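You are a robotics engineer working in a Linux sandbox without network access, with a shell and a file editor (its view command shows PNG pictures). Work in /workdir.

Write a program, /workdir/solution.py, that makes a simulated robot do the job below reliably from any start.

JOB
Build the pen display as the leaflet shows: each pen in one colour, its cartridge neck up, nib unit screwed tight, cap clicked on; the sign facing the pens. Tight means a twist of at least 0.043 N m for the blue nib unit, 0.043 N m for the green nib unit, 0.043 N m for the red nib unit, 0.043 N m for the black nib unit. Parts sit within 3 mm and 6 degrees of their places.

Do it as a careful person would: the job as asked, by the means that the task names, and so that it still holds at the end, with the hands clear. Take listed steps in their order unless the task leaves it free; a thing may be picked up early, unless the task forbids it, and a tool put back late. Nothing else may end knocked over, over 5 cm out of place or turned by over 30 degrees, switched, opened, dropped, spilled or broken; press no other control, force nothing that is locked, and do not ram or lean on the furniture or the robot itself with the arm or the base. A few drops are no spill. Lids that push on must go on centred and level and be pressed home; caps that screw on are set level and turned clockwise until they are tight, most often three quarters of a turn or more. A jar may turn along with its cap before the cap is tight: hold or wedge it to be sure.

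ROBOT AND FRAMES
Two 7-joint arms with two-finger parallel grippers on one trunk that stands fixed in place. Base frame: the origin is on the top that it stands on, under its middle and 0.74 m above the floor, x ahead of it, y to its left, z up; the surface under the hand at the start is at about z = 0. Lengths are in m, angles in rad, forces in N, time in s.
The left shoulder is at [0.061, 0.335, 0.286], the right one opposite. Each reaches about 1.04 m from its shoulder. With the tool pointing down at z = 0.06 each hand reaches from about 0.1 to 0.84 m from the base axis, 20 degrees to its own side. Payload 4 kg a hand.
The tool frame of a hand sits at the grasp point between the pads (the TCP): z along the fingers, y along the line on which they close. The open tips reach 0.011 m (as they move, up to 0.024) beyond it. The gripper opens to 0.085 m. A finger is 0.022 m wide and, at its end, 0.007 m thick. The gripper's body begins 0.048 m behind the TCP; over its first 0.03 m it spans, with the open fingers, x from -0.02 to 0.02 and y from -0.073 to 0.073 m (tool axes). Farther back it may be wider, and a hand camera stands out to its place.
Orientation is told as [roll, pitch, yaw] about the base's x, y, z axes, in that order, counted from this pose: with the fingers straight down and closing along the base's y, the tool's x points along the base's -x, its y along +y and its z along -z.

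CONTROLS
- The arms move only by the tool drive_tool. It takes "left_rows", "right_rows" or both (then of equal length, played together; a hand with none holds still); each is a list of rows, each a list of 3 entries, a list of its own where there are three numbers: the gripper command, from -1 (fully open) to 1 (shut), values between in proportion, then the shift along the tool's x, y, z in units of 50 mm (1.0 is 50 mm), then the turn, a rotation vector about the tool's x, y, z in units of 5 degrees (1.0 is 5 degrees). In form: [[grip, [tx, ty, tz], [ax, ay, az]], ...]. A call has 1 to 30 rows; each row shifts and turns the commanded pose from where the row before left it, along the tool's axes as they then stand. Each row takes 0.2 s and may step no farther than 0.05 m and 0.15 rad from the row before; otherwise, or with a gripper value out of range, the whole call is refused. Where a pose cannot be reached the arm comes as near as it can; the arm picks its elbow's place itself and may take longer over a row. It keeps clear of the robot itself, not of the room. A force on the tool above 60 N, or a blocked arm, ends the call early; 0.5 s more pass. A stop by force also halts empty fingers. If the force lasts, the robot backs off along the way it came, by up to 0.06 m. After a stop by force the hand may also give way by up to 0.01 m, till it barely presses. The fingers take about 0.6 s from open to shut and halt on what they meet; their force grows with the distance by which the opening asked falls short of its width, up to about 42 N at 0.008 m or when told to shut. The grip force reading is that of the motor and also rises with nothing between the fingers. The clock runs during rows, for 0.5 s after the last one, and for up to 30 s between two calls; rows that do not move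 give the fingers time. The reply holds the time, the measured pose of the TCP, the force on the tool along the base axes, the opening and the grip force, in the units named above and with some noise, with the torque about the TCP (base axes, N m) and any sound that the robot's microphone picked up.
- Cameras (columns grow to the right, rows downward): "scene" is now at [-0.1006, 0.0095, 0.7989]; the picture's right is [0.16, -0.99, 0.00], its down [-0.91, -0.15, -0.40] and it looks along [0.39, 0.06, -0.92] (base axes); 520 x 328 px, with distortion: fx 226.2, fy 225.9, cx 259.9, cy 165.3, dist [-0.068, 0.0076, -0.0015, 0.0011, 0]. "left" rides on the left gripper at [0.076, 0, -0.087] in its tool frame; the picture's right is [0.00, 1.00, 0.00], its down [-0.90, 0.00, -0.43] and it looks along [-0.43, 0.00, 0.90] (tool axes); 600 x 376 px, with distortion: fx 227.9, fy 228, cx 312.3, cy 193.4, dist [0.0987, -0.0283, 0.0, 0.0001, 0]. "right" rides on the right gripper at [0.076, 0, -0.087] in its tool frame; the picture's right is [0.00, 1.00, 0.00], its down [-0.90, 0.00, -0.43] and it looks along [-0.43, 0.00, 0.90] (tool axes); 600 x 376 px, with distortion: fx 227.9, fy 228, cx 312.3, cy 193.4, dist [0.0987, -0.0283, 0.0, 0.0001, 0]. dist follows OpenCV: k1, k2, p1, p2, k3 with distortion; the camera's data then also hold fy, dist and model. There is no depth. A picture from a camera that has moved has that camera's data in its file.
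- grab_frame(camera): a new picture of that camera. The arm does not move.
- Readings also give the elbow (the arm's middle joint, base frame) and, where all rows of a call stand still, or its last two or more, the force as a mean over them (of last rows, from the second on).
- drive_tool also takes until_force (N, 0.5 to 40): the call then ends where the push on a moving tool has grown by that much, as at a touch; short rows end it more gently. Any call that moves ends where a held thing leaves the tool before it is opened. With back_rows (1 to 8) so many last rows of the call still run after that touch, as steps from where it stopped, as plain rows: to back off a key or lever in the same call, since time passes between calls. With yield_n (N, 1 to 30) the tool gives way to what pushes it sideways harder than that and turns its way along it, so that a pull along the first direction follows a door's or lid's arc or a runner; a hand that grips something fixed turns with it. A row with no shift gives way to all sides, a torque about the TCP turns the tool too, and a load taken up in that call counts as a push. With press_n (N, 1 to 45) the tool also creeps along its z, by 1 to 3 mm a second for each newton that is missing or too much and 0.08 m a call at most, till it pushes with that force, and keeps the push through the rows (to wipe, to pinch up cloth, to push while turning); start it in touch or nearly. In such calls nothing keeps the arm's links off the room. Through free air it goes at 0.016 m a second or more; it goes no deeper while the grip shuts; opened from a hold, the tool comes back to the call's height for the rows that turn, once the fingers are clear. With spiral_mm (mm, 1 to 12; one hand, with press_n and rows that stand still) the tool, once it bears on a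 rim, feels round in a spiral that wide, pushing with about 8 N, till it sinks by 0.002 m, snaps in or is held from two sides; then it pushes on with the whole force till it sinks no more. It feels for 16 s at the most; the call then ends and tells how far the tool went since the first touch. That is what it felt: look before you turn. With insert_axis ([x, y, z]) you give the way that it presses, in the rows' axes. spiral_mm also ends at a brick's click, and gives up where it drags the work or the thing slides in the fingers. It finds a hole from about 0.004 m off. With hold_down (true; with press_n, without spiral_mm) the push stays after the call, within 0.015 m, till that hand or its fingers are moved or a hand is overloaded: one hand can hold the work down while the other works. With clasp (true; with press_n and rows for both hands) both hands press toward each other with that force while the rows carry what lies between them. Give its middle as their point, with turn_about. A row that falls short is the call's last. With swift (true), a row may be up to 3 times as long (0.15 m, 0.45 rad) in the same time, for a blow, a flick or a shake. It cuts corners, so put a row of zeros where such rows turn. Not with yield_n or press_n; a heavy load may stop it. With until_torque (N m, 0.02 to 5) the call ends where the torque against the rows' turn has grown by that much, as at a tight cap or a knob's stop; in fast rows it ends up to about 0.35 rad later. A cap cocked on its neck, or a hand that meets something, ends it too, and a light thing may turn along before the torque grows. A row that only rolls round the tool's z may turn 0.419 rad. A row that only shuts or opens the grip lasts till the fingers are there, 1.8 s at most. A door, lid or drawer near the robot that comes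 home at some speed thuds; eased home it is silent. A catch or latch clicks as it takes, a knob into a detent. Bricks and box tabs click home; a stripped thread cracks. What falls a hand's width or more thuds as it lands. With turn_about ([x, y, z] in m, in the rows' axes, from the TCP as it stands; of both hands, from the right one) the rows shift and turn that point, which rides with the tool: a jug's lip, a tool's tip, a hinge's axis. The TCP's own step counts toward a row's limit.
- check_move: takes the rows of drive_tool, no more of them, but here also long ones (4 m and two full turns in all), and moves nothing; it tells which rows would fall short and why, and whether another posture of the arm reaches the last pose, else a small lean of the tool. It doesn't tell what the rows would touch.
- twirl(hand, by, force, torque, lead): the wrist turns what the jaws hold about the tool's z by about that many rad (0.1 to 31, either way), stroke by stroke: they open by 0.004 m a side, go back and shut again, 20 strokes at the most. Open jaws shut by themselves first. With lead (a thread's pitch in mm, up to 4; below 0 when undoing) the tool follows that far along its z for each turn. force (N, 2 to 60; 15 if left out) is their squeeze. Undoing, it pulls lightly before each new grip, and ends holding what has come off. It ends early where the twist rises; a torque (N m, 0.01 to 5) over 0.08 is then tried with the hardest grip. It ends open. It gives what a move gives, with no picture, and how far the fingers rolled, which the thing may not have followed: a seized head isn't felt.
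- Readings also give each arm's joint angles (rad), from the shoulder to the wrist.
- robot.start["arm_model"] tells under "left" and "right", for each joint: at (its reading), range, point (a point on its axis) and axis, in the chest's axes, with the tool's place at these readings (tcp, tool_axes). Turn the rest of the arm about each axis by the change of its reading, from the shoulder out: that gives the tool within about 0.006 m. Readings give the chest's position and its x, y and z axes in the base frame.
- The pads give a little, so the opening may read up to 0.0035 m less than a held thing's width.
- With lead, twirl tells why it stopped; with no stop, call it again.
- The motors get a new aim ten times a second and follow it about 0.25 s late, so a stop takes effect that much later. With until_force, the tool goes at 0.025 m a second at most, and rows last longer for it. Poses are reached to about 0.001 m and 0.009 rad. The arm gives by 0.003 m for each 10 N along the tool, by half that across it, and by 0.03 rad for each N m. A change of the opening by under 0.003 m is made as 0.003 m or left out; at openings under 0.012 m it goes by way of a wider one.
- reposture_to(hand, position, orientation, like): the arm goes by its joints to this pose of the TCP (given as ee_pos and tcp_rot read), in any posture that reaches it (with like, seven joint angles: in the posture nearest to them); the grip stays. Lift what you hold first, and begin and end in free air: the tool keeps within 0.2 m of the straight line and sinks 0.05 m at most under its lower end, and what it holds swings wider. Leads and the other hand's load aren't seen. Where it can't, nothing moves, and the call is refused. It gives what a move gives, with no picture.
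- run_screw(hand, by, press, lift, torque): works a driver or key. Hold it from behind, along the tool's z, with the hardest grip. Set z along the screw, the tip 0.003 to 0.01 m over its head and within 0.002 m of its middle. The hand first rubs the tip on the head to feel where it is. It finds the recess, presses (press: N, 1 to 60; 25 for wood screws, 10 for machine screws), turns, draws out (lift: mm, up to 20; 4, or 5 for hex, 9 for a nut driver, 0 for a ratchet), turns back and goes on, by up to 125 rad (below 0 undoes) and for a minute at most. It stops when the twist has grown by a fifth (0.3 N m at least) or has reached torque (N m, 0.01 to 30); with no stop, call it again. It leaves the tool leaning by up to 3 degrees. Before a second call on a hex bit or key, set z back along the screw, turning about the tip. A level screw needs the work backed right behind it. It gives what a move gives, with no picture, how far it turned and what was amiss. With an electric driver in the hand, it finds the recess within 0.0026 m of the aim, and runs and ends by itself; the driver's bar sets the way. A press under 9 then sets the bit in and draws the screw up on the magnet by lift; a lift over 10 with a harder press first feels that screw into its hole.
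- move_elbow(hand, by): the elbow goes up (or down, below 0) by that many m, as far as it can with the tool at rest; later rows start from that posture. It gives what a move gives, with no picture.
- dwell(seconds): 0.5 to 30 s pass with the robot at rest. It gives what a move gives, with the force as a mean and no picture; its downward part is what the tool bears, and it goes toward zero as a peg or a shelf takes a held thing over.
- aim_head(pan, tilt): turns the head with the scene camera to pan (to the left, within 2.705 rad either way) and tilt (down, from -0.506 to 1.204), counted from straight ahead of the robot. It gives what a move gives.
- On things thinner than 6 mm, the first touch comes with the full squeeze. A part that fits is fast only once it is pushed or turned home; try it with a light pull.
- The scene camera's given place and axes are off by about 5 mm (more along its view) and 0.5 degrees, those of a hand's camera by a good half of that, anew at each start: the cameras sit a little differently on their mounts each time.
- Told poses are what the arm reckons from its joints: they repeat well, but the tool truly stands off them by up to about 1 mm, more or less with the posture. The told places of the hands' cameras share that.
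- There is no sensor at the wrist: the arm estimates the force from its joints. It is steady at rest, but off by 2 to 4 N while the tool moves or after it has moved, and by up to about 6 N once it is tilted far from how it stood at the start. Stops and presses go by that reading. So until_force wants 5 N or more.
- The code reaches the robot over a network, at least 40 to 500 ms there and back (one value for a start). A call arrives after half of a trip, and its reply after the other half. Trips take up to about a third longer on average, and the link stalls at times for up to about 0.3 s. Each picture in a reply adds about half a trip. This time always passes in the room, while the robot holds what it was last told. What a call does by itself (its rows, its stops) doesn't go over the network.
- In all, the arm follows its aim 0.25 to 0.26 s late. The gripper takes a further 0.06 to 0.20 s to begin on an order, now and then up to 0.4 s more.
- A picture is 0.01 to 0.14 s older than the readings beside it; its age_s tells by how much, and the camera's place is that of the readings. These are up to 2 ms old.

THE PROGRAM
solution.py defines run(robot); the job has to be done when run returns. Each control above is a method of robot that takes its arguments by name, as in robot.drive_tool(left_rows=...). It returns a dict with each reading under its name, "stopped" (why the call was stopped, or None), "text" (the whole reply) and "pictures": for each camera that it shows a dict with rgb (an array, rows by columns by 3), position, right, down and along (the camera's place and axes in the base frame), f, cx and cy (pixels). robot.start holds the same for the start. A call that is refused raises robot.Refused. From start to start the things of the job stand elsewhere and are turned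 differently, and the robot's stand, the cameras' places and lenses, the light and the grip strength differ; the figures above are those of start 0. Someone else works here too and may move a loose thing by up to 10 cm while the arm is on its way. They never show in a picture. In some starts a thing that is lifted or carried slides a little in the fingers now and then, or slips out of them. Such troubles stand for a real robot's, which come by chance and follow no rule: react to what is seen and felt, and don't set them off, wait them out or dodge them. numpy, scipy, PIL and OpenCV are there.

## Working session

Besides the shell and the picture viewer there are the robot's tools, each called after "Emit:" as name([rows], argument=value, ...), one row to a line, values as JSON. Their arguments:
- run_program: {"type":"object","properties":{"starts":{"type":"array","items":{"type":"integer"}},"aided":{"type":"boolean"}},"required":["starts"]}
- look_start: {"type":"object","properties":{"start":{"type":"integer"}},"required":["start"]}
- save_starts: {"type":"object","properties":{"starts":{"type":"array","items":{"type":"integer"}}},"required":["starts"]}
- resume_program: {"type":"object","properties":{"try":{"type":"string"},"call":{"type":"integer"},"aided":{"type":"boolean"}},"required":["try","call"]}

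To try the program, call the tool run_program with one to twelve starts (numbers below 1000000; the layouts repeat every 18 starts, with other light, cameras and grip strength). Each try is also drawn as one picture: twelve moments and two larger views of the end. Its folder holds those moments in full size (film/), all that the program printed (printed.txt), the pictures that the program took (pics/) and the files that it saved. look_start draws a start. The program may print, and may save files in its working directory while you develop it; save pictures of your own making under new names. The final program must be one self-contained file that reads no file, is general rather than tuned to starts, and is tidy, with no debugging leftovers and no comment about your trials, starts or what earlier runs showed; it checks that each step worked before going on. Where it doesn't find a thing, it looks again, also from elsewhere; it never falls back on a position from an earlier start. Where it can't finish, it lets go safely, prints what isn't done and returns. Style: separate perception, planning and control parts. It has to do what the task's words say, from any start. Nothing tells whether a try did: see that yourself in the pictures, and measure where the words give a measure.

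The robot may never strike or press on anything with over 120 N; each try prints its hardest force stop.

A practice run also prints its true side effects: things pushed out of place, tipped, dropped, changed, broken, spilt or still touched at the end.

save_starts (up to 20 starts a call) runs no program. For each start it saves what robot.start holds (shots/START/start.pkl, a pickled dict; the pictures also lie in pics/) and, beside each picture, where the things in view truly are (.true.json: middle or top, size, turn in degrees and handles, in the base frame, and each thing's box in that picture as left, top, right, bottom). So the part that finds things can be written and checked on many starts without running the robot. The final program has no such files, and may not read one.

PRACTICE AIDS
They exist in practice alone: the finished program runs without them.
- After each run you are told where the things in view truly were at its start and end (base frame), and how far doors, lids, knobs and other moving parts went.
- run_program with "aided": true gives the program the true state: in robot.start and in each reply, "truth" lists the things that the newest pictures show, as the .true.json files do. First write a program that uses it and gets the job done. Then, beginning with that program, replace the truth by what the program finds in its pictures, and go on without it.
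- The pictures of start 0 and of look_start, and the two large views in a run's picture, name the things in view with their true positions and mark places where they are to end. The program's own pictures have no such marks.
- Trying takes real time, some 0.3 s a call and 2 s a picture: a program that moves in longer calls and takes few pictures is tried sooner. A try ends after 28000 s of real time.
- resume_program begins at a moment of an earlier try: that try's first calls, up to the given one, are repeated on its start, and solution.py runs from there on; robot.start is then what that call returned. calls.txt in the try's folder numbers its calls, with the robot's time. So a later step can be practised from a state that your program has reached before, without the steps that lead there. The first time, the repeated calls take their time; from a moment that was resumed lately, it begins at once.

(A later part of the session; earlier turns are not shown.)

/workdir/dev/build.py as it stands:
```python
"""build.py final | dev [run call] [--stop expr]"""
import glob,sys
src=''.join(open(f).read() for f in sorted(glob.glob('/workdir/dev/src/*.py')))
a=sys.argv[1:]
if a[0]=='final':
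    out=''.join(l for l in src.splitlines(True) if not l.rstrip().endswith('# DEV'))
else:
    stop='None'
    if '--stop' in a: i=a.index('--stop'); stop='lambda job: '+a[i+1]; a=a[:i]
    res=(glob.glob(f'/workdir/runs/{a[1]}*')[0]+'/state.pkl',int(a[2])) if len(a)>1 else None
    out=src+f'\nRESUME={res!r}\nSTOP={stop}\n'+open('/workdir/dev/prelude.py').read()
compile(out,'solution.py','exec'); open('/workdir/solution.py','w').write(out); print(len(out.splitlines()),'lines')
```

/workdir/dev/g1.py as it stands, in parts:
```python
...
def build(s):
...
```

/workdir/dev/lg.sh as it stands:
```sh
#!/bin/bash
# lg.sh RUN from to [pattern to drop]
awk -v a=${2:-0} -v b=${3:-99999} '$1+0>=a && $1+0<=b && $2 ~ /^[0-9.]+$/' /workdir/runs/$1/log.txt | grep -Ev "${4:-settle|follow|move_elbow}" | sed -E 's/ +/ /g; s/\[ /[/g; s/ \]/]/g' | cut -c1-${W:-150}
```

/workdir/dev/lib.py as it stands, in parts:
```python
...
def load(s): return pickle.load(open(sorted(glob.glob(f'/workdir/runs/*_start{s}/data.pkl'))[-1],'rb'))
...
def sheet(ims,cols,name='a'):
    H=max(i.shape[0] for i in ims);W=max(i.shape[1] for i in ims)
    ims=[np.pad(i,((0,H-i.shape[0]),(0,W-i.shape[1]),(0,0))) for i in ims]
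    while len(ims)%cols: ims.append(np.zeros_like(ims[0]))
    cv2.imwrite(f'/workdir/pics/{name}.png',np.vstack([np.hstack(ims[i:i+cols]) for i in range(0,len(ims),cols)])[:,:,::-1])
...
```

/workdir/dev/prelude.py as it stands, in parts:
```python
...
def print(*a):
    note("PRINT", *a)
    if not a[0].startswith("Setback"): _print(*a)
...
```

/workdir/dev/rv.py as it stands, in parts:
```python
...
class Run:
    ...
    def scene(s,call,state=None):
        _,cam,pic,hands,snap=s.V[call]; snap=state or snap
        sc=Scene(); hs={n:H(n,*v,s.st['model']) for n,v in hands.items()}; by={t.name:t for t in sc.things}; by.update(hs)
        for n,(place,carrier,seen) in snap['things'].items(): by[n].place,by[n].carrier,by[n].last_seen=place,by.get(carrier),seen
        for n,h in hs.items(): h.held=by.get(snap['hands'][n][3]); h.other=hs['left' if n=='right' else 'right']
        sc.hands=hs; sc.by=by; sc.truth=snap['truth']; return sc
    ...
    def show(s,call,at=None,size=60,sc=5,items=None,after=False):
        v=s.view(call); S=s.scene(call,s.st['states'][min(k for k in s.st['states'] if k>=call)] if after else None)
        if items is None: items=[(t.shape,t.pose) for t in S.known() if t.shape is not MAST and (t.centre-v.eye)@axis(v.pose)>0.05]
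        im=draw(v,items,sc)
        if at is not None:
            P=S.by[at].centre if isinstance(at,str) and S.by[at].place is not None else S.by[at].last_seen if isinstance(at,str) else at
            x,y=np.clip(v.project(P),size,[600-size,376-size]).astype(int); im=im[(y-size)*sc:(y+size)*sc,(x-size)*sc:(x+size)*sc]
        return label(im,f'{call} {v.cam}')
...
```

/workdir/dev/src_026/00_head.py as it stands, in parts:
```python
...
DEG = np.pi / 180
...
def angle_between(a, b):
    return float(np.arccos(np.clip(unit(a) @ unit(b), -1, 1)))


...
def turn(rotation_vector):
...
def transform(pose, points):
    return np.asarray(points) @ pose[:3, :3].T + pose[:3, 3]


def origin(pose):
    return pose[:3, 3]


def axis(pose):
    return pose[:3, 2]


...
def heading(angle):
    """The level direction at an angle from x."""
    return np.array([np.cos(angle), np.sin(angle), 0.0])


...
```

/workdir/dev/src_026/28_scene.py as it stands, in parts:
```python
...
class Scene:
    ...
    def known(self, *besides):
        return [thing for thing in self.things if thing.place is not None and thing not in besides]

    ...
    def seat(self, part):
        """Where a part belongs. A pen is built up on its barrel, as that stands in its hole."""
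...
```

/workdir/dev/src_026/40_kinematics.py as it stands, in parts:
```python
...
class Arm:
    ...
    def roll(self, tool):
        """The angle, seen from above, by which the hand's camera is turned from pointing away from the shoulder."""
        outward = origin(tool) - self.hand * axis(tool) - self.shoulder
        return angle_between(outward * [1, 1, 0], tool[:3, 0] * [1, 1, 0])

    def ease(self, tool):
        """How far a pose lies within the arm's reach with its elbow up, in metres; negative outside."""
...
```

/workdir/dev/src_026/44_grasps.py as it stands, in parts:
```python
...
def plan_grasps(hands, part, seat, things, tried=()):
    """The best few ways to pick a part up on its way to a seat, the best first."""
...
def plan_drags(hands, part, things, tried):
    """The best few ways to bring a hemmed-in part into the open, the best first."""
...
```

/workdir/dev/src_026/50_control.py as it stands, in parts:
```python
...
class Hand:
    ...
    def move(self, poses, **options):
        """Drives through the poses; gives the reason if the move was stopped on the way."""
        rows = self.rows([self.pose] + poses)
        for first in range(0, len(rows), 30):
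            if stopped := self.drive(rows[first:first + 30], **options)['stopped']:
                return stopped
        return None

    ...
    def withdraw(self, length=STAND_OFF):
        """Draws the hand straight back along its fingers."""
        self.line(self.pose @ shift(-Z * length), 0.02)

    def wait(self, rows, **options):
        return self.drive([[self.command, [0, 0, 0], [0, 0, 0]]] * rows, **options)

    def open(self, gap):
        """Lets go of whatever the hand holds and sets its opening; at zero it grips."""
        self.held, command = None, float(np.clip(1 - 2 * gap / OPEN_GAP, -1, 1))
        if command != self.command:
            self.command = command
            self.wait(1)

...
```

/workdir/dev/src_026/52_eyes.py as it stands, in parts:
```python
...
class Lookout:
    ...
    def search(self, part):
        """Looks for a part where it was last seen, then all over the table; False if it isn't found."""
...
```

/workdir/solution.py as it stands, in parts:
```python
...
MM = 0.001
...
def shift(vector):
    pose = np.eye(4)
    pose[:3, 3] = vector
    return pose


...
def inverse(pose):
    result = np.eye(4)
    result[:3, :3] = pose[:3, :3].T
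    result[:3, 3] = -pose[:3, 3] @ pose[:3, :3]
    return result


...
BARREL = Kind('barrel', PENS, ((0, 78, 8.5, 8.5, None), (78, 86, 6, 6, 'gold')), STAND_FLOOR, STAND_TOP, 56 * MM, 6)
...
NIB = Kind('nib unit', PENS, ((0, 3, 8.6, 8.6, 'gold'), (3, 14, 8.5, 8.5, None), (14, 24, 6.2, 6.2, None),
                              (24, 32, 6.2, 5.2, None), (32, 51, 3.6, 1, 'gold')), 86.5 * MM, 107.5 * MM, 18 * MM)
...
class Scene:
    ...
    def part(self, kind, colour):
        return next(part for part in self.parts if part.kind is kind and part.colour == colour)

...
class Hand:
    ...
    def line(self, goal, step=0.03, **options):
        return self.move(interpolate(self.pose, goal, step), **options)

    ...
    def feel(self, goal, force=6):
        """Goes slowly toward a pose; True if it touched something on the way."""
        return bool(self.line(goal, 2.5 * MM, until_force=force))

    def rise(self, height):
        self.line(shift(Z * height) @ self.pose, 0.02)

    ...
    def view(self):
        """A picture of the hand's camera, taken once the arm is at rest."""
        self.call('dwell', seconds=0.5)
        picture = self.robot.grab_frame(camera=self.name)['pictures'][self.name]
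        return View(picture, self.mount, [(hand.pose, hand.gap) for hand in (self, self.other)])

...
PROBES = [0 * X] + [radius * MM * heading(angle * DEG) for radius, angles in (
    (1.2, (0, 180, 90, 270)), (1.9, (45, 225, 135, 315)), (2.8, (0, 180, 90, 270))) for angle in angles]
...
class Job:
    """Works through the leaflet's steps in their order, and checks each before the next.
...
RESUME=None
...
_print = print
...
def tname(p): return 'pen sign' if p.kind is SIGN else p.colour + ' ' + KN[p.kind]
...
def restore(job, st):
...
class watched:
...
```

```bash
cd /workdir; W=130 dev/lg.sh 026_start150 558 569 zzz; W=130 dev/lg.sh 026_start150 686 697 zzz; awk '$1+0>=562 && $1+0<=570' runs/026_start150/calls.txt;  awk '$1+0>=643 && $1+0<=651' runs/026_start150/calls.txt; grep -h "pressed .* cartridge" runs/026*/log.txt | awk '{printf "%s ", $6}'; echo; W=150 dev/lg.sh 026_start145 640 690 | grep -E "twirl|lowered|Setb"; W=150 dev/lg.sh 026_start147 585 630 | grep -E "twirl|lowered|Setb";  W=150 dev/lg.sh 026_start154 580 630 | grep -E "twirl|lowered|Setb"; W=150 dev/lg.sh 026_start156 320 380 | grep -E "insp|own|lowered|Setb"
```

```text
 558 812.4 == green cartridge 3
 562 814.8 follow stand 0.98 [0.07 -0.02 -0.08]
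 562 814.8 barrel 0.58 [-0.5 -0.39 -0.01]
 562 814.8 hover left [-0.54 0.11 0.22]
 564 817.4 settle [-0.37 -0.51 0.04] [0.19 -0.19 -0.34]
 565 818.3 settle [-0.27 -0.31 0.14] [-0.29 0.1 0.18]
 566 819.2 settle [0.13 0.49 0.34] [0.13 -0.09 0.18]
 567 820.1 settle [-0.17 -0.31 -0.46] [0.17 -0.06 -0.28]
 569 823.9 PRINT Setback: the green cartridge was not felt in its place.
 569 823.9 == green cartridge 4
 686 982.2 == red cartridge 3
 690 984.4 follow stand 0.95 [-0.18 0.15 -0.19]
 690 984.4 barrel 0.74 [-0.48 -0.5 -0.02]
 690 984.4 hover left [-0.09 -0.17 0.09]
 692 987.2 settle [-0.39 -0.42 -0.49] [-0.05 -0.03 0.19]
 693 988.1 settle [0.11 -0.12 0.41] [0.46 0.34 -0.32]
 694 989.1 settle [-0.69 0.08 0.01] [-0.09 -0.07 0.19]
 695 989.9 settle [0.71 0.58 -0.79] [-0.09 -0.07 0.19]
 697 993.6 PRINT Setback: the red cartridge was not felt in its place.
 697 993.6 == red cartridge 4
562 815.0 s grab_frame
563 816.2 s drive_tool
564 817.4 s drive_tool
565 818.3 s drive_tool
566 819.2 s drive_tool
567 820.1 s drive_tool
568 822.3 s drive_tool
569 823.9 s drive_tool
570 824.2 s check_move
643 923.1 s grab_frame
644 924.5 s drive_tool
645 925.7 s drive_tool
646 926.5 s drive_tool
647 927.5 s drive_tool
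648 928.4 s drive_tool
649 931.1 s drive_tool
650 932.6 s drive_tool
651 933.8 s drive_tool
-1.11 -1.31 -1.09 -1.26 -0.70 -0.45 -0.25 -0.20 -0.20 -1.21 -1.03 -1.34 -0.66 -0.76 -0.94 -0.88 -0.96 -0.69 -0.63 -1.24 -0.47 -0.84 -0.85 -0.89 -0.38 -1.00 -0.63 -0.52 0.06 0.30 -0.35 -1.10 -1.16 -0.71 -1.24 -1.88 -1.45 -1.53 -1.82 -1.51 -0.65 -0.55 -0.61 -1.01 -1.30 -1.17 -1.41 -0.90 -1.45 -1.90 -0.83 -0.31 
 651 994.9 lowered red nib unit [0. 0. 0.] [-0.11 -0.72 7.33]
 663 1072.0 ! left twirl the grip shut on nothing []
 663 1072.0 twirl 14.84 the grip shut on nothing 0.00 [1.21 0.58 3.56]
 664 1073.6 PRINT Setback: the red nib unit did not come tight.
 593 1020.8 lowered blue nib unit [0. 0. 0.] [-0.09 -1.53 8.21]
 606 1041.3 ! left twirl the jaws are shut, and hold nothing []
 606 1041.3 twirl 0.00 the jaws are shut, and hold nothing 0.00 [1.03 0. 5.96]
 607 1043.1 PRINT Setback: the blue nib unit did not come tight.
 590 1013.3 lowered blue nib unit [0. 0. 0.] [0.02 -0.8 8.21]
 603 1032.8 ! left twirl the jaws are shut, and hold nothing []
 603 1032.8 twirl 0.00 the jaws are shut, and hold nothing 0.00 [-0.3 0.09 5.74]
 604 1034.5 PRINT Setback: the blue nib unit did not come tight.
 330 475.3 inspect green cartridge 0.76 d[-0.15 -0.28 0.09] r[0.05 0.23 -0.01] at [330.11 26.72 285.58] tilt 45
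 334 479.5 inspect2 0.57 d[-0. -0.43 -0.] r[-0.02 0. 0.] d[-0.26 0. -0.67] r[0. 0.05 0.]
 340 486.1 own view 0.67 [-1.21 -2.57] d[2.3 -1.01 0.04] r[0.73 1.26 0.]
 345 491.1 lowered green cartridge [0. 0. 0.] [-0.23 0.1 60.23]
 348 494.1 lowered green cartridge [1.2 0. 0.] [1.87 -0.3 60.53]
 351 497.2 lowered green cartridge [-1.2 0. 0.] [-1.23 -0.3 60.33]
 354 500.8 lowered green cartridge [0. 1.2 0.] [0.07 1.3 52.23]
 355 501.8 PRINT Setback: the green cartridge did not go in.
 361 509.5 inspect green cartridge 0.75 d[9.04 -0.21 0.38] r[0.04 8.17 0.03] at [334.01 25.12 284.5] tilt 45
 365 513.7 inspect2 0.55 d[-0. -0.78 -0.] r[0.62 0. -0.09] d[-0.22 0. -0.08] r[0.01 -0.11 0.08]
 371 520.1 own view 0.70 [-1.57 1.93] d[-1.73 -1.29 0.09] r[1.09 -1.35 -0.02]
 376 529.6 lowered green cartridge [0. 0. 0.] [-0.17 0.36 -0.11]
```

```bash
cd /workdir; export OMP_NUM_THREADS=1 OPENBLAS_NUM_THREADS=1; cat > dev/t.py <<'E'
exec(open('/workdir/dev/rv.py').read().split("if __name__")[0])
r=Run('026_start153')
for call in (1522,1533,1547,1561):
    c=max(k for k in r.V if k<=call); S=r.scene(c,r.st['states'][call]); p=S.by['green cap']; hs=list(S.hands.values())
    tried=r.st['states'][call]['tried']['green cap']
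    G=plan_grasps(hs,p,S.seat(p),S.known(p),tried); D=plan_drags(hs,p,S.known(p),tried)
    print(call,'tried',len(tried),'hands',[origin(h.pose) for h in hs])
    for g in G[:5]: print('   grasp',g.hand.name,round(g.cost,1),'tilt',round(angle_between(axis(g.tool),-Z)/DEG),'ease',round(g.hand.arm.ease(g.tool)*1000),round(g.hand.arm.ease(g.stand_off)*1000),'roll',round(g.hand.arm.roll(g.tool)/DEG),'x',g.tool[:3,0], 'z',axis(g.tool))
    for g in D[:3]: print('   drag',g.hand.name,round(g.cost,1),g.move*1000,g.rolling)
E
python dev/t.py; awk '$1+0>=1522 && $1+0<=1561' runs/026_start153/calls.txt | awk '{printf "%s:%s ", $1, $4}'; sed -n 245,330p dev/src/44_grasps.py
```

```text
1522 tried 0 hands [array([0.27, 0.56, 0.36]), array([ 0.21, -0.33,  0.19])]
   grasp left 13.6 tilt 15 ease 40 57 roll 157 x [ 0.18  0.95 -0.26] z [-0.05 -0.26 -0.96]
   grasp left 13.6 tilt 15 ease 37 55 roll 158 x [ 0.18  0.95 -0.26] z [-0.05 -0.26 -0.96]
   grasp left 13.6 tilt 15 ease 34 52 roll 158 x [ 0.18  0.95 -0.26] z [-0.05 -0.26 -0.96]
   grasp left 13.6 tilt 15 ease 43 61 roll 157 x [ 0.18  0.95 -0.26] z [-0.05 -0.26 -0.96]
   grasp left 14.1 tilt 15 ease 34 51 roll 158 x [ 0.18  0.95 -0.26] z [-0.05 -0.26 -0.96]
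   drag right 14.1 [17.72 94.35 -0.  ] False
   drag right 14.2 [12.56 66.83 -0.  ] False
   drag right 14.2 [17.72 94.35 -0.  ] False
1533 tried 0 hands [array([ 0.16, -0.26,  0.1 ]), array([ 0.27, -0.56,  0.36])]
   grasp right 7.5 tilt 31 ease 2 47 roll 20 x [ 0.15  0.84 -0.52] z [-0.09 -0.51 -0.86]
   grasp right 8.3 tilt 31 ease 2 29 roll 160 x [-0.15 -0.84  0.52] z [-0.09 -0.51 -0.86]
   grasp right 8.3 tilt 31 ease 3 48 roll 21 x [ 0.15  0.84 -0.52] z [-0.09 -0.51 -0.86]
   grasp right 8.3 tilt 31 ease 2 47 roll 20 x [ 0.15  0.84 -0.52] z [-0.09 -0.51 -0.86]
   grasp right 8.3 tilt 31 ease 1 46 roll 20 x [ 0.15  0.84 -0.52] z [-0.09 -0.51 -0.86]
   drag right 14.2 [11.66 66.99 -0.  ] False
   drag right 14.2 [16.46 94.58 -0.  ] False
   drag right 14.2 [11.66 66.99 -0.  ] False
1547 tried 0 hands [array([0.27, 0.56, 0.36]), array([ 0.17, -0.23,  0.09])]
   grasp left 13.7 tilt 15 ease 39 56 roll 158 x [ 0.18  0.95 -0.25] z [-0.05 -0.25 -0.97]
   grasp left 13.7 tilt 15 ease 35 52 roll 158 x [ 0.18  0.95 -0.25] z [-0.05 -0.25 -0.97]
   grasp left 13.8 tilt 15 ease 33 50 roll 158 x [ 0.18  0.95 -0.25] z [-0.05 -0.25 -0.97]
   grasp left 13.8 tilt 15 ease 30 47 roll 158 x [ 0.18  0.95 -0.25] z [-0.05 -0.25 -0.97]
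   grasp left 14.4 tilt 15 ease 28 44 roll 158 x [ 0.18  0.95 -0.25] z [-0.05 -0.25 -0.97]
   drag right 13.5 [17.46 94.4  -0.  ] False
   drag right 13.6 [12.37 66.87 -0.  ] False
   drag right 13.7 [12.37 66.87 -0.  ] False
1561 tried 0 hands [array([ 0.16, -0.25,  0.1 ]), array([ 0.27, -0.56,  0.36])]
   grasp right 6.9 tilt 31 ease 3 48 roll 20 x [ 0.16  0.84 -0.52] z [-0.09 -0.51 -0.86]
   grasp right 7.7 tilt 31 ease 3 29 roll 160 x [-0.16 -0.84  0.52] z [-0.09 -0.51 -0.86]
   grasp right 7.7 tilt 31 ease 3 48 roll 20 x [ 0.16  0.84 -0.52] z [-0.09 -0.51 -0.86]
   grasp right 7.7 tilt 31 ease 3 48 roll 20 x [ 0.16  0.84 -0.52] z [-0.09 -0.51 -0.86]
   grasp right 7.7 tilt 31 ease 2 47 roll 19 x [ 0.16  0.84 -0.52] z [-0.09 -0.51 -0.86]
   drag right 14.2 [12.4  66.86 -0.  ] False
   drag right 14.2 [12.4  66.86 -0.  ] False
   drag right 14.2 [17.51 94.39 -0.  ] False
1522:grab_frame 1523:check_move 1524:drive_tool 1525:drive_tool 1526:check_move 1527:drive_tool 1528:dwell 1529:grab_frame 1530:check_move 1531:drive_tool 1532:dwell 1533:grab_frame 1534:check_move 1535:check_move 1536:drive_tool 1537:move_elbow 1538:drive_tool 1539:drive_tool 1540:check_move 1541:drive_tool 1542:dwell 1543:grab_frame 1544:check_move 1545:drive_tool 1546:dwell 1547:grab_frame 1548:reposture_to 1549:check_move 1550:drive_tool 1551:drive_tool 1552:reposture_to 1553:drive_tool 1554:check_move 1555:drive_tool 1556:dwell 1557:grab_frame 1558:check_move 1559:drive_tool 1560:dwell 1561:grab_frame             cost = cost_after(move)
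            if cost > 8:
                cost = min([cost] + [cost_after(move, more) for more in slides(move, second, lengths[1 - quarter])])
            options.append((cost + abs(askew) / 12, move))
    return sorted((option for option in options if option[0] < np.inf), key=lambda option: option[0])


class Face:
    """The end of the shut fingers, turned for a stroke: its frame has x ahead and z down, and leans away."""

    def __init__(self, ahead, quarter, lean, sway):
        self.cost = lean / 20 + abs(sway) / 15
        self.frame = pose_along(np.zeros(3), -Z, ahead) @ turn(-Y * lean * DEG) @ turn(X * sway * DEG)
        self.tool = self.frame @ turn(Z * quarter * 90 * DEG) @ shift(-Z * fingertip(0))
        self.half_length, half_width = np.roll([11 * MM, 7.5 * MM], quarter)
        self.lowest = -np.sign(self.frame[2, 1].round(3)) * half_width


def rolls(part, move, face):
    """Ways to roll a part sideways under the fingertips, as far as their end is long: cost, tool, stroke and move."""
    low, high, radius, *_ = max(part.kind.profile, key=lambda section: section[2] + (section[1] - section[0]) / 20)
    ahead, (forward, sideways, _) = unit(move), face.frame[:3, :3].T
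    middle = transform(part.pose, Z * (low + high) / 2 * MM)
    contact = middle + radius * MM * unit(np.cross(forward, np.cross(Z, ahead)))
    for length, aside in itertools.product(np.array([19, 13, 9, 5]) * MM, np.array([0, 5, -5]) * MM):
        if length < 2 * face.half_length and abs(ahead @ axis(part.pose)) < 0.1:
            rolled = min(length - 1 * MM, np.linalg.norm(move))
            place = contact + (face.half_length - length) * forward + (aside - face.lowest) * sideways
            yield (abs(aside) / (8 * MM) + 3 * (np.linalg.norm(move) / rolled - 1), shift(place) @ face.tool,
                   rolled * (ahead + forward), rolled * ahead)


def lead(points, ahead, part):
    """How far some points can go in a direction before the first of them meets a part."""
    local = inverse(part.pose)
    return 100 * (part.shape.cast(transform(local, part.centre - 100 * ahead), transform(local, points))[1].min() - 1)


def pushes(part, move, face):
    """Ways to push a part from behind with the fingertips: cost, tool, stroke and move.

    A push is the better, the less the place of the contact depends on the fingers' exact height.
    """
    ahead, fingers = unit(move), tool_points(0, True)
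    fingers = transform(face.tool, fingers[fingers[:, 2] > 0])
    top = transform(part.pose, part.shape.hull(2 * MM))[:, 2].max()
    for depth, aside in itertools.product((14, 11, 8, 6), (0, 3, -3, 6, -6)):
        place = part.centre - 0.08 * ahead + aside * MM * np.cross(Z, ahead)
        place[2] = max(top - depth * MM, 3 * MM) - fingers[:, 2].min()
        soonest, latest = (lead(fingers + place + rise * MM * Z, ahead, part) for rise in (-1, 3))
        if latest < min(soonest + 12 * MM, 0.1):
            cost = abs(aside) / 4 + (14 - depth) / 4 + (latest - soonest) / (4 * MM)
            tool = shift(place + (soonest - 2.5 * MM) * ahead) @ face.tool
            yield cost, tool, move + (latest - soonest + 3.5 * MM) * ahead, move


def room_along(tool, stroke, sinking, things):
    """How far the shut fingers stay from other things as they come in, make a stroke and leave."""
    room, points = AMPLE, tool_points(0, True)
    for depths, group in (((sinking,), points[points[:, 2] > -25 * MM][::3]), ((sinking, -0.02, -0.05), points)):
        poses = [shift(share * stroke) @ tool @ shift(Z * depth) for depth in depths for share in np.linspace(0, 1, 5)]
        if room > 0:
            room = clearance(swept(poses, group), things, room)
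    return room


def plan_drags(hands, part, things, tried):
    """The best few ways to bring a hemmed-in part into the open, the best first."""
    near = [thing for thing in things if np.linalg.norm(thing.centre - part.centre) < thing.shape.radius + 0.35]
    options, found = [], []
    for later, wanted in drag_moves(hands, part, near)[:12]:
        for turns in itertools.product(range(4), (0, 20, 35), (0, 12, -12, 25, -25)):
            face = Face(unit(wanted), *turns)
            options += [(later + face.cost + effort(hand, shift(part.centre) @ face.tool), hand, wanted, face)
                        for hand in hands]
    for least, hand, wanted, face in sorted(options, key=lambda option: option[0]):
        if least >= bar(found):
            break
        ways = [(*way, method is rolls) for method in (pushes, rolls) for way in method(part, wanted, face)]
        for cost, tool, stroke, move, rolling in ways:
            cost += least + 3 * repeats(tool, tried)
            if cost < bar(found) and (room := room_along(tool, stroke, 2 * MM * rolling, near)) > 0.5 * MM:
                outers = [stand_off(hand, end, 0, near) for end in (tool, shift(stroke) @ tool)]
                if all(outer is not None for outer in outers) and hand.arm.ease(shift(stroke) @ tool) > 0:
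                    found.append(Drag(cost + crowding(room) / 2, hand, tool, outers[0], stroke, move, rolling))
                    found.sort(key=lambda drag: drag.cost)
```

```bash
cd /workdir; W=150 dev/lg.sh 026_start147 572 700 "settle|follow|move_elbow" | grep -E "blue nib|own|insp|twirl|barrel|hover" | head -24; echo; W=150 dev/lg.sh 026_start154 568 660 | grep -E "blue nib|own|insp|twirl|barrel|hover" | head -20; echo;  W=150 dev/lg.sh 026_start145 630 720 | grep -E "red nib|own|insp|twirl|barrel|hover" | head -20; grep -h "lowered .* nib" runs/02[456]*/log.txt | sed -E 's/.*\[([^]]*)\]$/\1/' | awk '$3<11{printf "%d ", $3*2}' | tr ' ' '\n' | sort -n | uniq -c | awk '{printf "%.1f:%d  ", $2/2,$1}'
```

```text
 578 995.9 inspect blue nib unit 0.74 d[0.04 -0.09 0.12] r[-0.04 1.67 0.] at [329.85 17.3 278.16] tilt 45
 582 1001.9 inspect2 0.68 d[-0. -1.24 -0.] r[0.78 0. -0.01] d[0.9 -0. 0.17] r[0. -0.32 0.]
 588 1012.0 barrel 0.23 [-0.47 0.05 0.01]
 588 1012.0 hover left [0.73 -1.23 -0.46]
 588 1012.0 own view 0.38 [-0.23 1.06] d[-0.84 -0.15 0.07] r[0.43 -2.34 0.]
 593 1020.8 lowered blue nib unit [0. 0. 0.] [-0.09 -1.53 8.21]
 595 1024.6 == blue nib unit 4
 599 1028.5 barrel 0.24 [-0.42 1.2 -0.]
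 599 1028.5 hover left [-0.38 -0.02 -0.04]
 606 1041.3 ! left twirl the jaws are shut, and hold nothing []
 606 1041.3 twirl 0.00 the jaws are shut, and hold nothing 0.00 [1.03 0. 5.96]
 607 1043.1 PRINT Setback: the blue nib unit did not come tight.
 607 1043.1 == blue nib unit 5
 630 1083.7 found blue nib unit 0.61 at [195.84 -259.13 6.16] tilt 103
 653 1128.7 inspect green nib unit 0.59 d[0.87 0.1 -0.5] r[-0.02 -0.79 -0.12] at [307.9 1.88 258.21] tilt 100
 676 1171.5 inspect green nib unit 0.75 d[-0.01 -0.43 -1.18] r[0.03 0.43 -0.01] at [329.23 18.51 278.56] tilt 45
 680 1177.3 inspect2 0.61 d[-0. -0.74 -0.] r[0.43 -0. -0.] d[0.77 0. -0.03] r[-0. -0.03 -0.01]
 686 1187.0 barrel 0.54 [-0.34 0.22 -0.]
 686 1187.0 hover left [1.69 -1.28 -0.07]
 686 1187.0 own view 0.74 [0.41 1.15] d[-0.88 0.27 0.01] r[-0.07 -1.69 -0.]
 697 1204.9 barrel 0.58 [-0.49 0.55 -0.]
 697 1204.9 hover left [-0.43 0.31 -0.26]

 574 986.8 inspect blue nib unit 0.75 d[0.09 0.25 -0.03] r[-0.34 1.46 -0.] at [329.45 17.7 278.16] tilt 45
 578 992.6 inspect2 0.67 d[0. -1.01 0.] r[0. -0. 0.] d[-0.26 -1.46 -0.49] r[2.68 0.49 0.03]
 585 1005.0 barrel 0.87 [-0.12 -0.74 0.01]
 585 1005.0 hover left [0.99 0.13 -0.28]
 585 1005.0 own view 0.76 [0.7 0.88] d[-0.65 0.47 -0.05] r[0.18 -0.42 -0.]
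 590 1013.3 lowered blue nib unit [0. 0. 0.] [0.02 -0.8 8.21]
 592 1016.4 == blue nib unit 4
 596 1020.3 barrel 0.82 [-0.08 -0.14 -0.]
 596 1020.3 hover left [-0.44 0.87 -0.08]
 603 1032.8 ! left twirl the jaws are shut, and hold nothing []
 603 1032.8 twirl 0.00 the jaws are shut, and hold nothing 0.00 [-0.3 0.09 5.74]
 604 1034.5 PRINT Setback: the blue nib unit did not come tight.
 604 1034.5 == blue nib unit 5
 625 1070.1 found blue nib unit 0.72 at [302.89 -116.66 35.76] tilt 102
 650 1116.3 inspect black nib unit 0.58 d[0.28 0.14 -0.73] r[0. -1.58 -0.05] at [305.23 -0.93 261.33] tilt 89

 636 974.2 inspect red nib unit 0.73 d[-0.23 -0.26 -0.34] r[0. 0.46 -0.01] at [329.56 18.14 277.97] tilt 45
 640 979.4 inspect2 0.58 d[-0. -0.28 -0.] r[0.63 -0. -0.01] d[0.15 0. -0.1] r[0. 0.01 0.]
 646 987.8 barrel 0.96 [-0.31 -0.68 -0.04]
 646 987.8 hover left [-0.44 -0.3 0.07]
 646 987.8 own view 0.78 [-0.77 2.02] d[-1.59 -0.48 0.17] r[0.79 -2.76 0.01]
 651 994.9 lowered red nib unit [0. 0. 0.] [-0.11 -0.72 7.33]
 653 997.6 == red nib unit 4
 657 1001.2 barrel 0.91 [-0.37 -0.69 0.]
 657 1001.2 hover left [0.06 0.27 0.18]
 663 1072.0 ! left twirl the grip shut on nothing []
 663 1072.0 twirl 14.84 the grip shut on nothing 0.00 [1.21 0.58 3.56]
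 664 1073.6 PRINT Setback: the red nib unit did not come tight.
 664 1073.6 == red nib unit 5
 683 1099.4 found red nib unit 0.71 at [243.53 41.55 6.17] tilt 98
 709 1137.0 inspect green nib unit 0.72 d[-0.07 -0.11 0.75] r[0.03 -0.53 0.18] at [304.53 -4.24 253.85] tilt 100
3.5:1  4.0:4  4.5:9  5.0:24  5.5:35  6.0:25  6.5:16  7.0:15  7.5:11  8.0:4  8.5:6  9.0:5  9.5:1  10.0:2  10.5:5  
```

```bash
cd /workdir; export OMP_NUM_THREADS=1 OPENBLAS_NUM_THREADS=1; cat > dev/t.py <<'E'
exec(open('/workdir/dev/rv.py').read().split("if __name__")[0])
ims=[]
for run,c0,col in (('026_start147',593,'blue'),('026_start154',590,'blue'),('026_start145',651,'red')):
  r=Run(run); ks=sorted(r.V); i=max(j for j,k in enumerate(ks) if k<c0)
  for c in ks[i:i+4]:
    S=r.scene(c)
    ims.append(r.show(c,transform(S.by[col+' barrel'].pose,0.09*Z),50,3,items=[]))
sheet(ims,4)
E
python dev/t.py
```

```text
(no output)
```

View /workdir/pics/a.png

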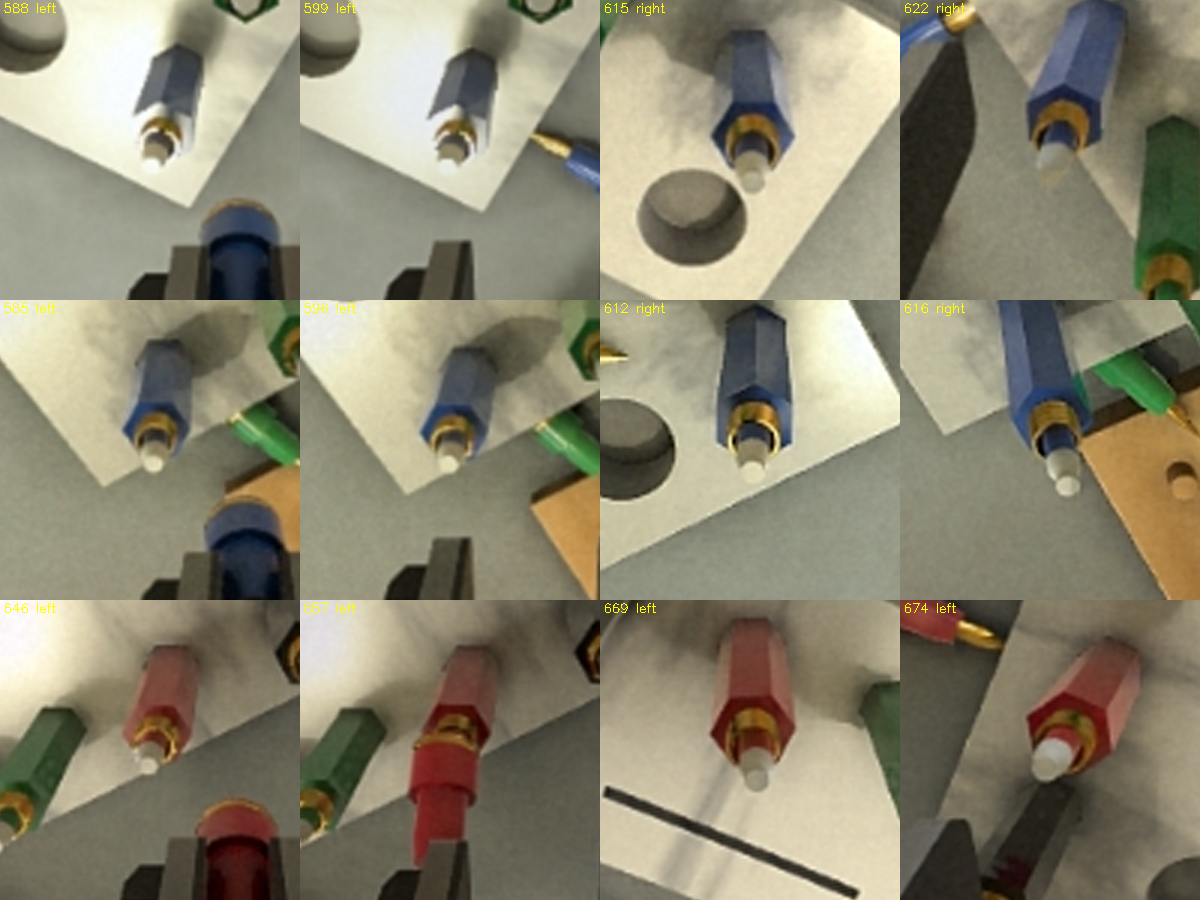

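```bash
cd /workdir; cat > dev/t.py <<'E'
import glob,re,os
rows=[]
for d in sorted(glob.glob('/workdir/runs/02[0-6]_*')):
    seq=[];out=[]
    L=open(d+'/log.txt').read().split('\n')
    cur=None
    for l in L:
        m=re.search(r'lowered (\w+) nib unit \[([^]]*)\] \[([^]]*)\]',l)
        if m:
            a=[float(x) for x in m[2].split()]; h=[float(x) for x in m[3].split()]
            if abs(a[0])+abs(a[1])==0: cur=dict(run=os.path.basename(d),col=m[1],h=[],tw=[]); rows.append(cur)
            cur['h'].append(h[2])
        m=re.search(r'\d twirl ([\d.]+) (.*) ([\d.]+) \[([^]]*)\]',l)
        if m and cur: cur['tw'].append((float(m[1]),'T' if 'twist' in m[2] else '-' if m[2]=='None' else 'X',float(m[4].split()[2])))
print(len(rows))
for r in rows:
    tot=sum(t[0] for t in r['tw'])
    if len(r['h'])>1 or r['h'][-1]>7 or tot>21.5 or tot<16: print(r['run'][1:3],r['run'][9:],r['col'][:3],' '.join(f'{h:.1f}' for h in r['h']),'|',' '.join(f'{a:.0f}{b}' for a,b,c in r['tw']))
import numpy as np
ok=[sum(t[0] for t in r['tw']) for r in rows if len(r['h'])==1 and r['h'][0]<7]; print(len(ok),np.percentile(ok,[1,10,50,90,99]))
E
python dev/t.py
```

```text
226
20 46 blu 9.2 12.2 9.4 9.2 12.5 7.4 | 18- 1T 0T
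20 46 red 7.2 | 18- 1T 0T
20 47 blu 11.0 11.0 7.6 | 14- 4T 0T
20 47 bla 8.0 | 15- 4T 0T
20 47 gre 8.1 | 15- 4T 0T
20 48 bla 8.9 9.0 7.0 | 18- 1T 0T
20 48 gre 9.2 7.4 | 18- 1T 0T
20 48 blu 8.0 | 17- 2T 0T
20 48 red 9.8 9.9 9.2 12.7 12.8 12.8 7.6 | 18- 1T 0T
20 49 blu 8.3 | 18- 1T 0T
20 51 blu 7.9 | 18- 1T 0T
20 55 gre 8.0 | 14- 5T 0T
21 43 red 7.0 | 15X
21 43 bla 7.1 | 18- 2T 0T
21 43 blu 9.3 9.3 5.3 | 18- 1T 0T
21 43 red 8.5 | 15- 4T 0T
21 45 blu 7.1 | 18- 1T 0T
21 46 blu 9.1 9.2 9.2 9.3 9.0 9.1 12.4 9.0 12.3 12.1 11.7 12.4 12.3 | 
21 46 blu 8.9 8.7 8.9 8.7 11.8 8.4 | 18- 1T 0T
21 46 bla 8.3 | 18- 1T 0T
21 53 blu 11.2 11.0 11.0 6.0 | 18- 1T 0T
21 53 gre 7.9 | 18- 2T 0T
21 54 gre 8.1 | 14- 5T 0T
21 54 bla 8.1 | 14- 4T 0T
21 55 gre 7.6 | 14- 5T 0T
21 55 bla 8.2 | 14- 5T 0T
21 56 bla 12.0 6.7 | 18- 1T 0T
21 56 blu 8.7 6.6 | 18- 1T 0T
21 57 bla 7.8 | 15- 4T 0T
21 59 gre 8.5 | 18- 1T 0T
21 60 gre 4.4 | 18- 3- 0T 0T
21 62 gre 8.3 | 18- 1T 0T
21 62 blu 8.6 8.6 11.4 8.5 6.8 | 15- 4T 0T
21 62 red 7.3 | 18- 1T 0T
21 62 bla 7.0 | 18- 1T 0T
24 109 red 7.6 | 18- 1T 0T
24 109 gre 7.5 | 14- 5T 0T
24 111 blu 7.8 | 18- 2T 0T
24 111 bla 8.9 7.2 | 15- 4T 0T
24 112 blu 7.6 | 18- 1T 0T
24 113 bla 10.4 5.1 | 18- 1T 0T
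24 113 red 7.5 | 18- 1T 0T
24 114 red 7.3 | 18- 1T 0T
24 114 gre 9.1 7.3 | 18- 1T 0T
24 125 red 7.5 | 18- 2T 0T
24 125 gre 5.3 | 1X
25 110 bla 11.5 6.9 | 15- 4T 0T
25 110 blu 7.0 | 18- 1T 0T
25 123 gre 7.5 | 14- 4T 0T
25 125 gre 8.9 8.7 8.8 11.8 7.2 | 16- 3T 0T
25 134 gre 7.5 | 18- 1T 0T
25 134 blu 9.9 10.2 6.7 | 15- 4T 0T
25 134 red 8.2 | 18- 1T 0T
25 137 bla 7.3 | 14- 5T 0T
25 137 gre 8.6 7.0 | 15- 4T 0T
25 137 blu 10.5 7.3 | 18- 1T 0T
25 138 gre 7.4 | 18- 1T 0T
25 140 blu 7.7 | 18- 1T 0T
25 140 gre 10.9 10.7 10.7 7.5 | 18- 1T 0T
25 140 bla 5.1 | 0X
26 145 red 7.3 | 15X
26 145 blu 7.2 | 18- 1T 0T
26 147 blu 8.2 | 0X
26 149 blu 7.1 | 18- 1T 0T
26 149 gre 10.5 6.0 | 18- 1T 0T
26 150 bla 7.9 | 15- 4T 0T
26 154 blu 8.2 | 0X
26 156 blu 7.3 | 17- 2T 0T
26 158 blu 9.2 9.3 9.4 6.2 | 18- 1T 0T
26 158 gre 8.9 4.5 | 18- 1T 0T
26 161 bla 9.2 4.3 | 18- 1T 0T
26 161 gre 7.6 | 17- 2T 0T
26 163 blu 7.5 | 18- 1T 0T
26 163 bla 8.4 | 17- 2T 0T
155 [10.4604 18.75   19.03   19.352  20.5204]
```

```bash
cd /workdir; export OMP_NUM_THREADS=1 OPENBLAS_NUM_THREADS=1; cat > dev/exp.py <<'E'
"""exp.py RUN CALL colour body-file : builds an experiment that starts at a touch of a nib"""
import sys,subprocess
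run,call,col,body=sys.argv[1:5]
subprocess.run(['python','/workdir/dev/build.py','dev',run,call])
src=open('/workdir/solution.py').read()
src+=f'''
def run(robot):
    robot=watched(robot); job=Job(robot); DEVS['job']=job; DEVS['calls']={call}
    st=pickle.load(open(RESUME[0],'rb')); snap=[v for v in st['views'] if v[0]<={call}][-1][4]; restore(job,snap)
    w,scene=job.worker,job.scene; nib=scene.part(NIB,'{col}'); hand=nib.carrier; barrel=scene.part(BARREL,'{col}')
    start=hand.pose; z0=origin(scene.seat(nib) @ inverse(nib.place))[2]
    def tell(tag,pic=True):
        if pic:
            hand.view(); T=DEVS['truth']; n,b,c=(T.get('{col} '+k) for k in ('nib unit','pen barrel','ink cartridge'))
            f=lambda t: f"{{(np.array(t['centre'])-b['centre'])*1000}} t{{t['tilt']}}" if t else '-'
            more=f"nib {{f(n)}} cart {{f(c)}} barrel {{np.array(b['centre'])*1000}} t{{b['tilt']}}"
        else: more=''
        _print(tag, (origin(hand.pose)-origin(start))[:2]/MM, f'h {{(origin(hand.pose)[2]-z0)/MM:.1f}} F', np.array(hand.readings[hand.name+'_wrist_force']), more)
''' + ''.join('    '+l for l in open(body))
open('/workdir/solution.py','w').write(src)
E
cat > dev/b1.txt <<'E'
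tell('start')
_print(DEVS['truth'].get(tname(nib)))
for aside in PROBES[:9]:
    hand.rise(4 * MM)
    hand.line(shift(aside + Z * 5 * MM) @ start)
    hand.feel(shift(aside - Z * 11 * MM) @ start)
    tell(f'probe {aside[:2]/MM}')
E
python dev/exp.py 026_start154 590 blue dev/b1.txt
```

```text
2771 lines
```

Emit:
resume_program(try="026_start154", call=590, aided=true)

```text
start 154: the program ran to its end; ended at 1073 s after 47 calls; force stops 0; side effects: fp nib blue is still touched; picture: runs/027_start154/film.png
truly, at the start (base frame, m): pen stand middle [0.345, -0.144, 0.015], turned -1.0 degrees; blue pen barrel middle [0.335, 0.155, 0.049], turned -90.0 degrees; blue ink cartridge middle [0.283, 0.205, 0.043], turned -90.0 degrees; green pen barrel middle [0.335, 0.255, 0.049], turned -90.0 degrees; red pen barrel middle [0.335, 0.105, 0.049], turned -90.0 degrees; red ink cartridge middle [0.283, 0.255, 0.043], turned -90.0 degrees; black pen barrel middle [0.335, 0.205, 0.049], turned -90.0 degrees; black ink cartridge middle [0.283, 0.155, 0.043], turned -90.0 degrees; purple ink bottle middle [0.376, -0.51, 0.016], turned 1.0 degrees; orange ink bottle middle [0.398, -0.322, 0.041], turned 23.0 degrees; pen sign middle [0.393, 0.18, 0.061], turned -90.0 degrees; blue nib unit middle [0.27, -0.483, 0.006], turned 59.0 degrees; blue pen cap middle [0.33, -0.346, 0.021], turned -142.0 degrees; green nib unit middle [0.29, -0.232, 0.014], turned 110.0 degrees; green pen cap middle [0.31, -0.301, 0.021], turned -121.0 degrees; red nib unit middle [0.426, -0.219, 0.006], turned -121.0 degrees
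truly, at the end (base frame, m): pen stand middle [0.345, -0.144, 0.015], turned -1.0 degrees; blue pen barrel middle [0.273, -0.173, 0.051], turned -59.0 degrees; green pen barrel middle [0.32, -0.174, 0.051], turned -61.0 degrees; green ink cartridge middle [0.32, -0.174, 0.071], turned -92.0 degrees; red pen barrel middle [0.368, -0.175, 0.051], turned -62.0 degrees; red ink cartridge middle [0.368, -0.175, 0.071], turned -58.0 degrees; black pen barrel middle [0.416, -0.176, 0.051], turned -61.0 degrees; black ink cartridge middle [0.416, -0.176, 0.071], turned -70.0 degrees; purple ink bottle middle [0.376, -0.51, 0.016], turned 1.0 degrees; orange ink bottle middle [0.398, -0.322, 0.041], turned 23.0 degrees; pen sign middle [0.393, 0.18, 0.061], turned -90.0 degrees; blue nib unit middle [0.273, -0.175, 0.118], turned 132.0 degrees; blue pen cap middle [0.33, -0.346, 0.021], turned -142.0 degrees; green nib unit middle [0.29, -0.232, 0.014], turned 110.0 degrees; green pen cap middle [0.31, -0.301, 0.021], turned -121.0 degrees; red nib unit middle [0.426, -0.219, 0.006], turned -121.0 degrees
start [-0.1  0. ] h 7.6 F [-3.  -1.8  2.1] nib [ 0.  0. 69.] t2 cart [ 0.  0. 20.] t0 barrel [ 272. -173.   51.] t0
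{'name': 'blue nib unit', 'centre': [0.272, -0.173, 0.12], 'size': [0.017, 0.017, 0.051], 'yaw': 128.0, 'tilt': 2, 'foot_top_z': [0.094, 0.146]}
probe [0. 0.] [0.7 0. ] h 7.8 F [-0.6 -0.3  0.6] nib [ 0.  0. 69.] t2 cart [ 0.  0. 20.] t0 barrel [ 272. -173.   51.] t0
probe [1.2 0. ] [ 1.5 -0.9] h 5.9 F [-1.4  0.3  1.1] nib [ 1. -1. 67.] t1 cart [ 0.  0. 20.] t1 barrel [ 272. -173.   51.] t1
probe [-1.2  0. ] [-1.8 -0.2] h 6.0 F [-3.   0.6  2.6] nib [-2.  0. 67.] t1 cart [-1.  1. 20.] t1 barrel [ 272. -173.   51.] t1
probe [0.  1.2] [0.8 0.3] h 6.1 F [-3.5  1.   1.3] nib [ 1.  0. 67.] t0 cart [ 0.  1. 20.] t0 barrel [ 272. -173.   51.] t0
probe [-0.  -1.2] [-0.1 -1.5] h 6.3 F [-3.1 -0.4  2.5] nib [ 0. -2. 67.] t1 cart [ 0.  0. 20.] t1 barrel [ 272. -173.   51.] t1
probe [1.34 1.34] [1.3 0.7] h 6.4 F [-0.7  0.3  1.1] nib [ 0.  0. 67.] t0 cart [-1.  0. 20.] t0 barrel [ 273. -172.   51.] t0
probe [-1.34 -1.34] [-0.9 -1.4] h 6.3 F [-2.8 -0.2  3.3] nib [-1. -2. 67.] t2 cart [-1.  0. 20.] t2 barrel [ 272. -173.   51.] t2
probe [-1.34  1.34] [-1.5  1. ] h 6.5 F [-2.9  0.2  1.5] nib [-2.  0. 67.] t1 cart [-1.  0. 20.] t1 barrel [ 272. -172.   51.] t1
probe [ 1.34 -1.34] [ 1.3 -1.6] h 7.0 F [-3.4 -0.6  1.7] nib [ 0. -2. 67.] t1 cart [-1.  0. 20.] t1 barrel [ 273. -173.   51.] t1
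```

```bash
cd /workdir; export OMP_NUM_THREADS=1 OPENBLAS_NUM_THREADS=1; cat > dev/b1.txt <<'E'
tell('start')
hand.wait(6, press_n=6); tell('press 6')
here=hand.pose
hand.move([shift(1.5*MM*heading(a*DEG)) @ here for a in range(0,361,45)]+[here], press_n=6); tell('circle 1.5')
here=hand.pose
hand.move([here @ turn(Z*a*DEG) for a in (7,14,21,28,21,14,7,0)], press_n=6); tell('roll')
hand.open(hand.gap+12*MM); tell('open')
hand.withdraw(); tell('away')
E
python dev/exp.py 026_start154 590 blue dev/b1.txt
```

```text
2771 lines
```

Emit:
resume_program(try="026_start154", call=590, aided=true)

```text
start 154: the program ran to its end; ended at 1036 s after 17 calls; force stops 0; side effects: none; picture: runs/028_start154/film.png
truly, at the start (base frame, m): pen stand middle [0.345, -0.144, 0.015], turned -1.0 degrees; blue pen barrel middle [0.335, 0.155, 0.049], turned -90.0 degrees; blue ink cartridge middle [0.283, 0.205, 0.043], turned -90.0 degrees; green pen barrel middle [0.335, 0.255, 0.049], turned -90.0 degrees; red pen barrel middle [0.335, 0.105, 0.049], turned -90.0 degrees; red ink cartridge middle [0.283, 0.255, 0.043], turned -90.0 degrees; black pen barrel middle [0.335, 0.205, 0.049], turned -90.0 degrees; black ink cartridge middle [0.283, 0.155, 0.043], turned -90.0 degrees; purple ink bottle middle [0.376, -0.51, 0.016], turned 1.0 degrees; orange ink bottle middle [0.398, -0.322, 0.041], turned 23.0 degrees; pen sign middle [0.393, 0.18, 0.061], turned -90.0 degrees; blue nib unit middle [0.27, -0.483, 0.006], turned 59.0 degrees; blue pen cap middle [0.33, -0.346, 0.021], turned -142.0 degrees; green nib unit middle [0.29, -0.232, 0.014], turned 110.0 degrees; green pen cap middle [0.31, -0.301, 0.021], turned -121.0 degrees; red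 nib unit middle [0.426, -0.219, 0.006], turned -121.0 degrees
truly, at the end (base frame, m): pen stand middle [0.345, -0.144, 0.015], turned -1.0 degrees; blue pen barrel middle [0.272, -0.173, 0.051], turned -61.0 degrees; green pen barrel middle [0.32, -0.174, 0.051], turned -61.0 degrees; green ink cartridge middle [0.32, -0.174, 0.071], turned -92.0 degrees; red pen barrel middle [0.368, -0.175, 0.051], turned -62.0 degrees; red ink cartridge middle [0.368, -0.175, 0.071], turned -58.0 degrees; black pen barrel middle [0.416, -0.176, 0.051], turned -61.0 degrees; black ink cartridge middle [0.416, -0.176, 0.071], turned -70.0 degrees; purple ink bottle middle [0.376, -0.51, 0.016], turned 1.0 degrees; orange ink bottle middle [0.398, -0.322, 0.041], turned 23.0 degrees; pen sign middle [0.393, 0.18, 0.061], turned -90.0 degrees; blue nib unit middle [0.272, -0.172, 0.118], turned 125.0 degrees; blue pen cap middle [0.33, -0.346, 0.021], turned -142.0 degrees; green nib unit middle [0.29, -0.232, 0.014], turned 110.0 degrees; green pen cap middle [0.31, -0.301, 0.021], turned -121.0 degrees; red nib unit middle [0.426, -0.219, 0.006], turned -121.0 degrees
start [-0.1  0. ] h 7.6 F [-3.  -1.8  2.2] nib [ 0.  0. 69.] t2 cart [ 0.  0. 20.] t0 barrel [ 272. -173.   51.] t0
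press 6 [0.  0.1] h 7.4 F [-3.2 -0.5  5.8] nib [ 0.  0. 69.] t2 cart [ 0.  0. 19.] t0 barrel [ 272. -173.   51.] t0
circle 1.5 [-0.4  0. ] h 5.9 F [-2.3 -2.   6. ] nib [ 0.  0. 67.] t1 cart [-1.  1. 19.] t1 barrel [ 272. -173.   51.] t1
roll [-0.4 -0.1] h 5.9 F [-0.4 -0.8  4.9] nib [ 0. -1. 67.] t1 cart [-1.  1. 19.] t0 barrel [ 272. -173.   51.] t0
open [-0.6  0.2] h 6.0 F [-1.7 -0.6 -0.1] nib [ 0.  1. 67.] t0 cart [ 0.  1. 20.] t0 barrel [ 272. -173.   51.] t0
away [-1.3  5.7] h 77.6 F [-1.5 -1.7 -0.4] nib [ 0.  1. 67.] t0 cart [ 0.  1. 20.] t0 barrel [ 272. -173.   51.] t0
```

```bash
cd /workdir; export OMP_NUM_THREADS=1 OPENBLAS_NUM_THREADS=1; cat > dev/b1.txt <<'E'
tell('start')
here=hand.pose
hand.move([here]*2+[shift(1.5*MM*heading(a*DEG)) @ here for a in range(0,361,45)]+[here], press_n=6); tell('circle 1.5')
here=hand.pose
hand.move([here]*2+[shift(1.5*MM*heading(a*DEG)) @ here for a in range(0,361,45)]+[here], press_n=6); tell('circle 1.5')
hand.open(hand.gap+12*MM); tell('open')
hand.withdraw(); tell('away')
E
python dev/exp.py 026_start147 593 blue dev/b1.txt
```

```text
2771 lines
```

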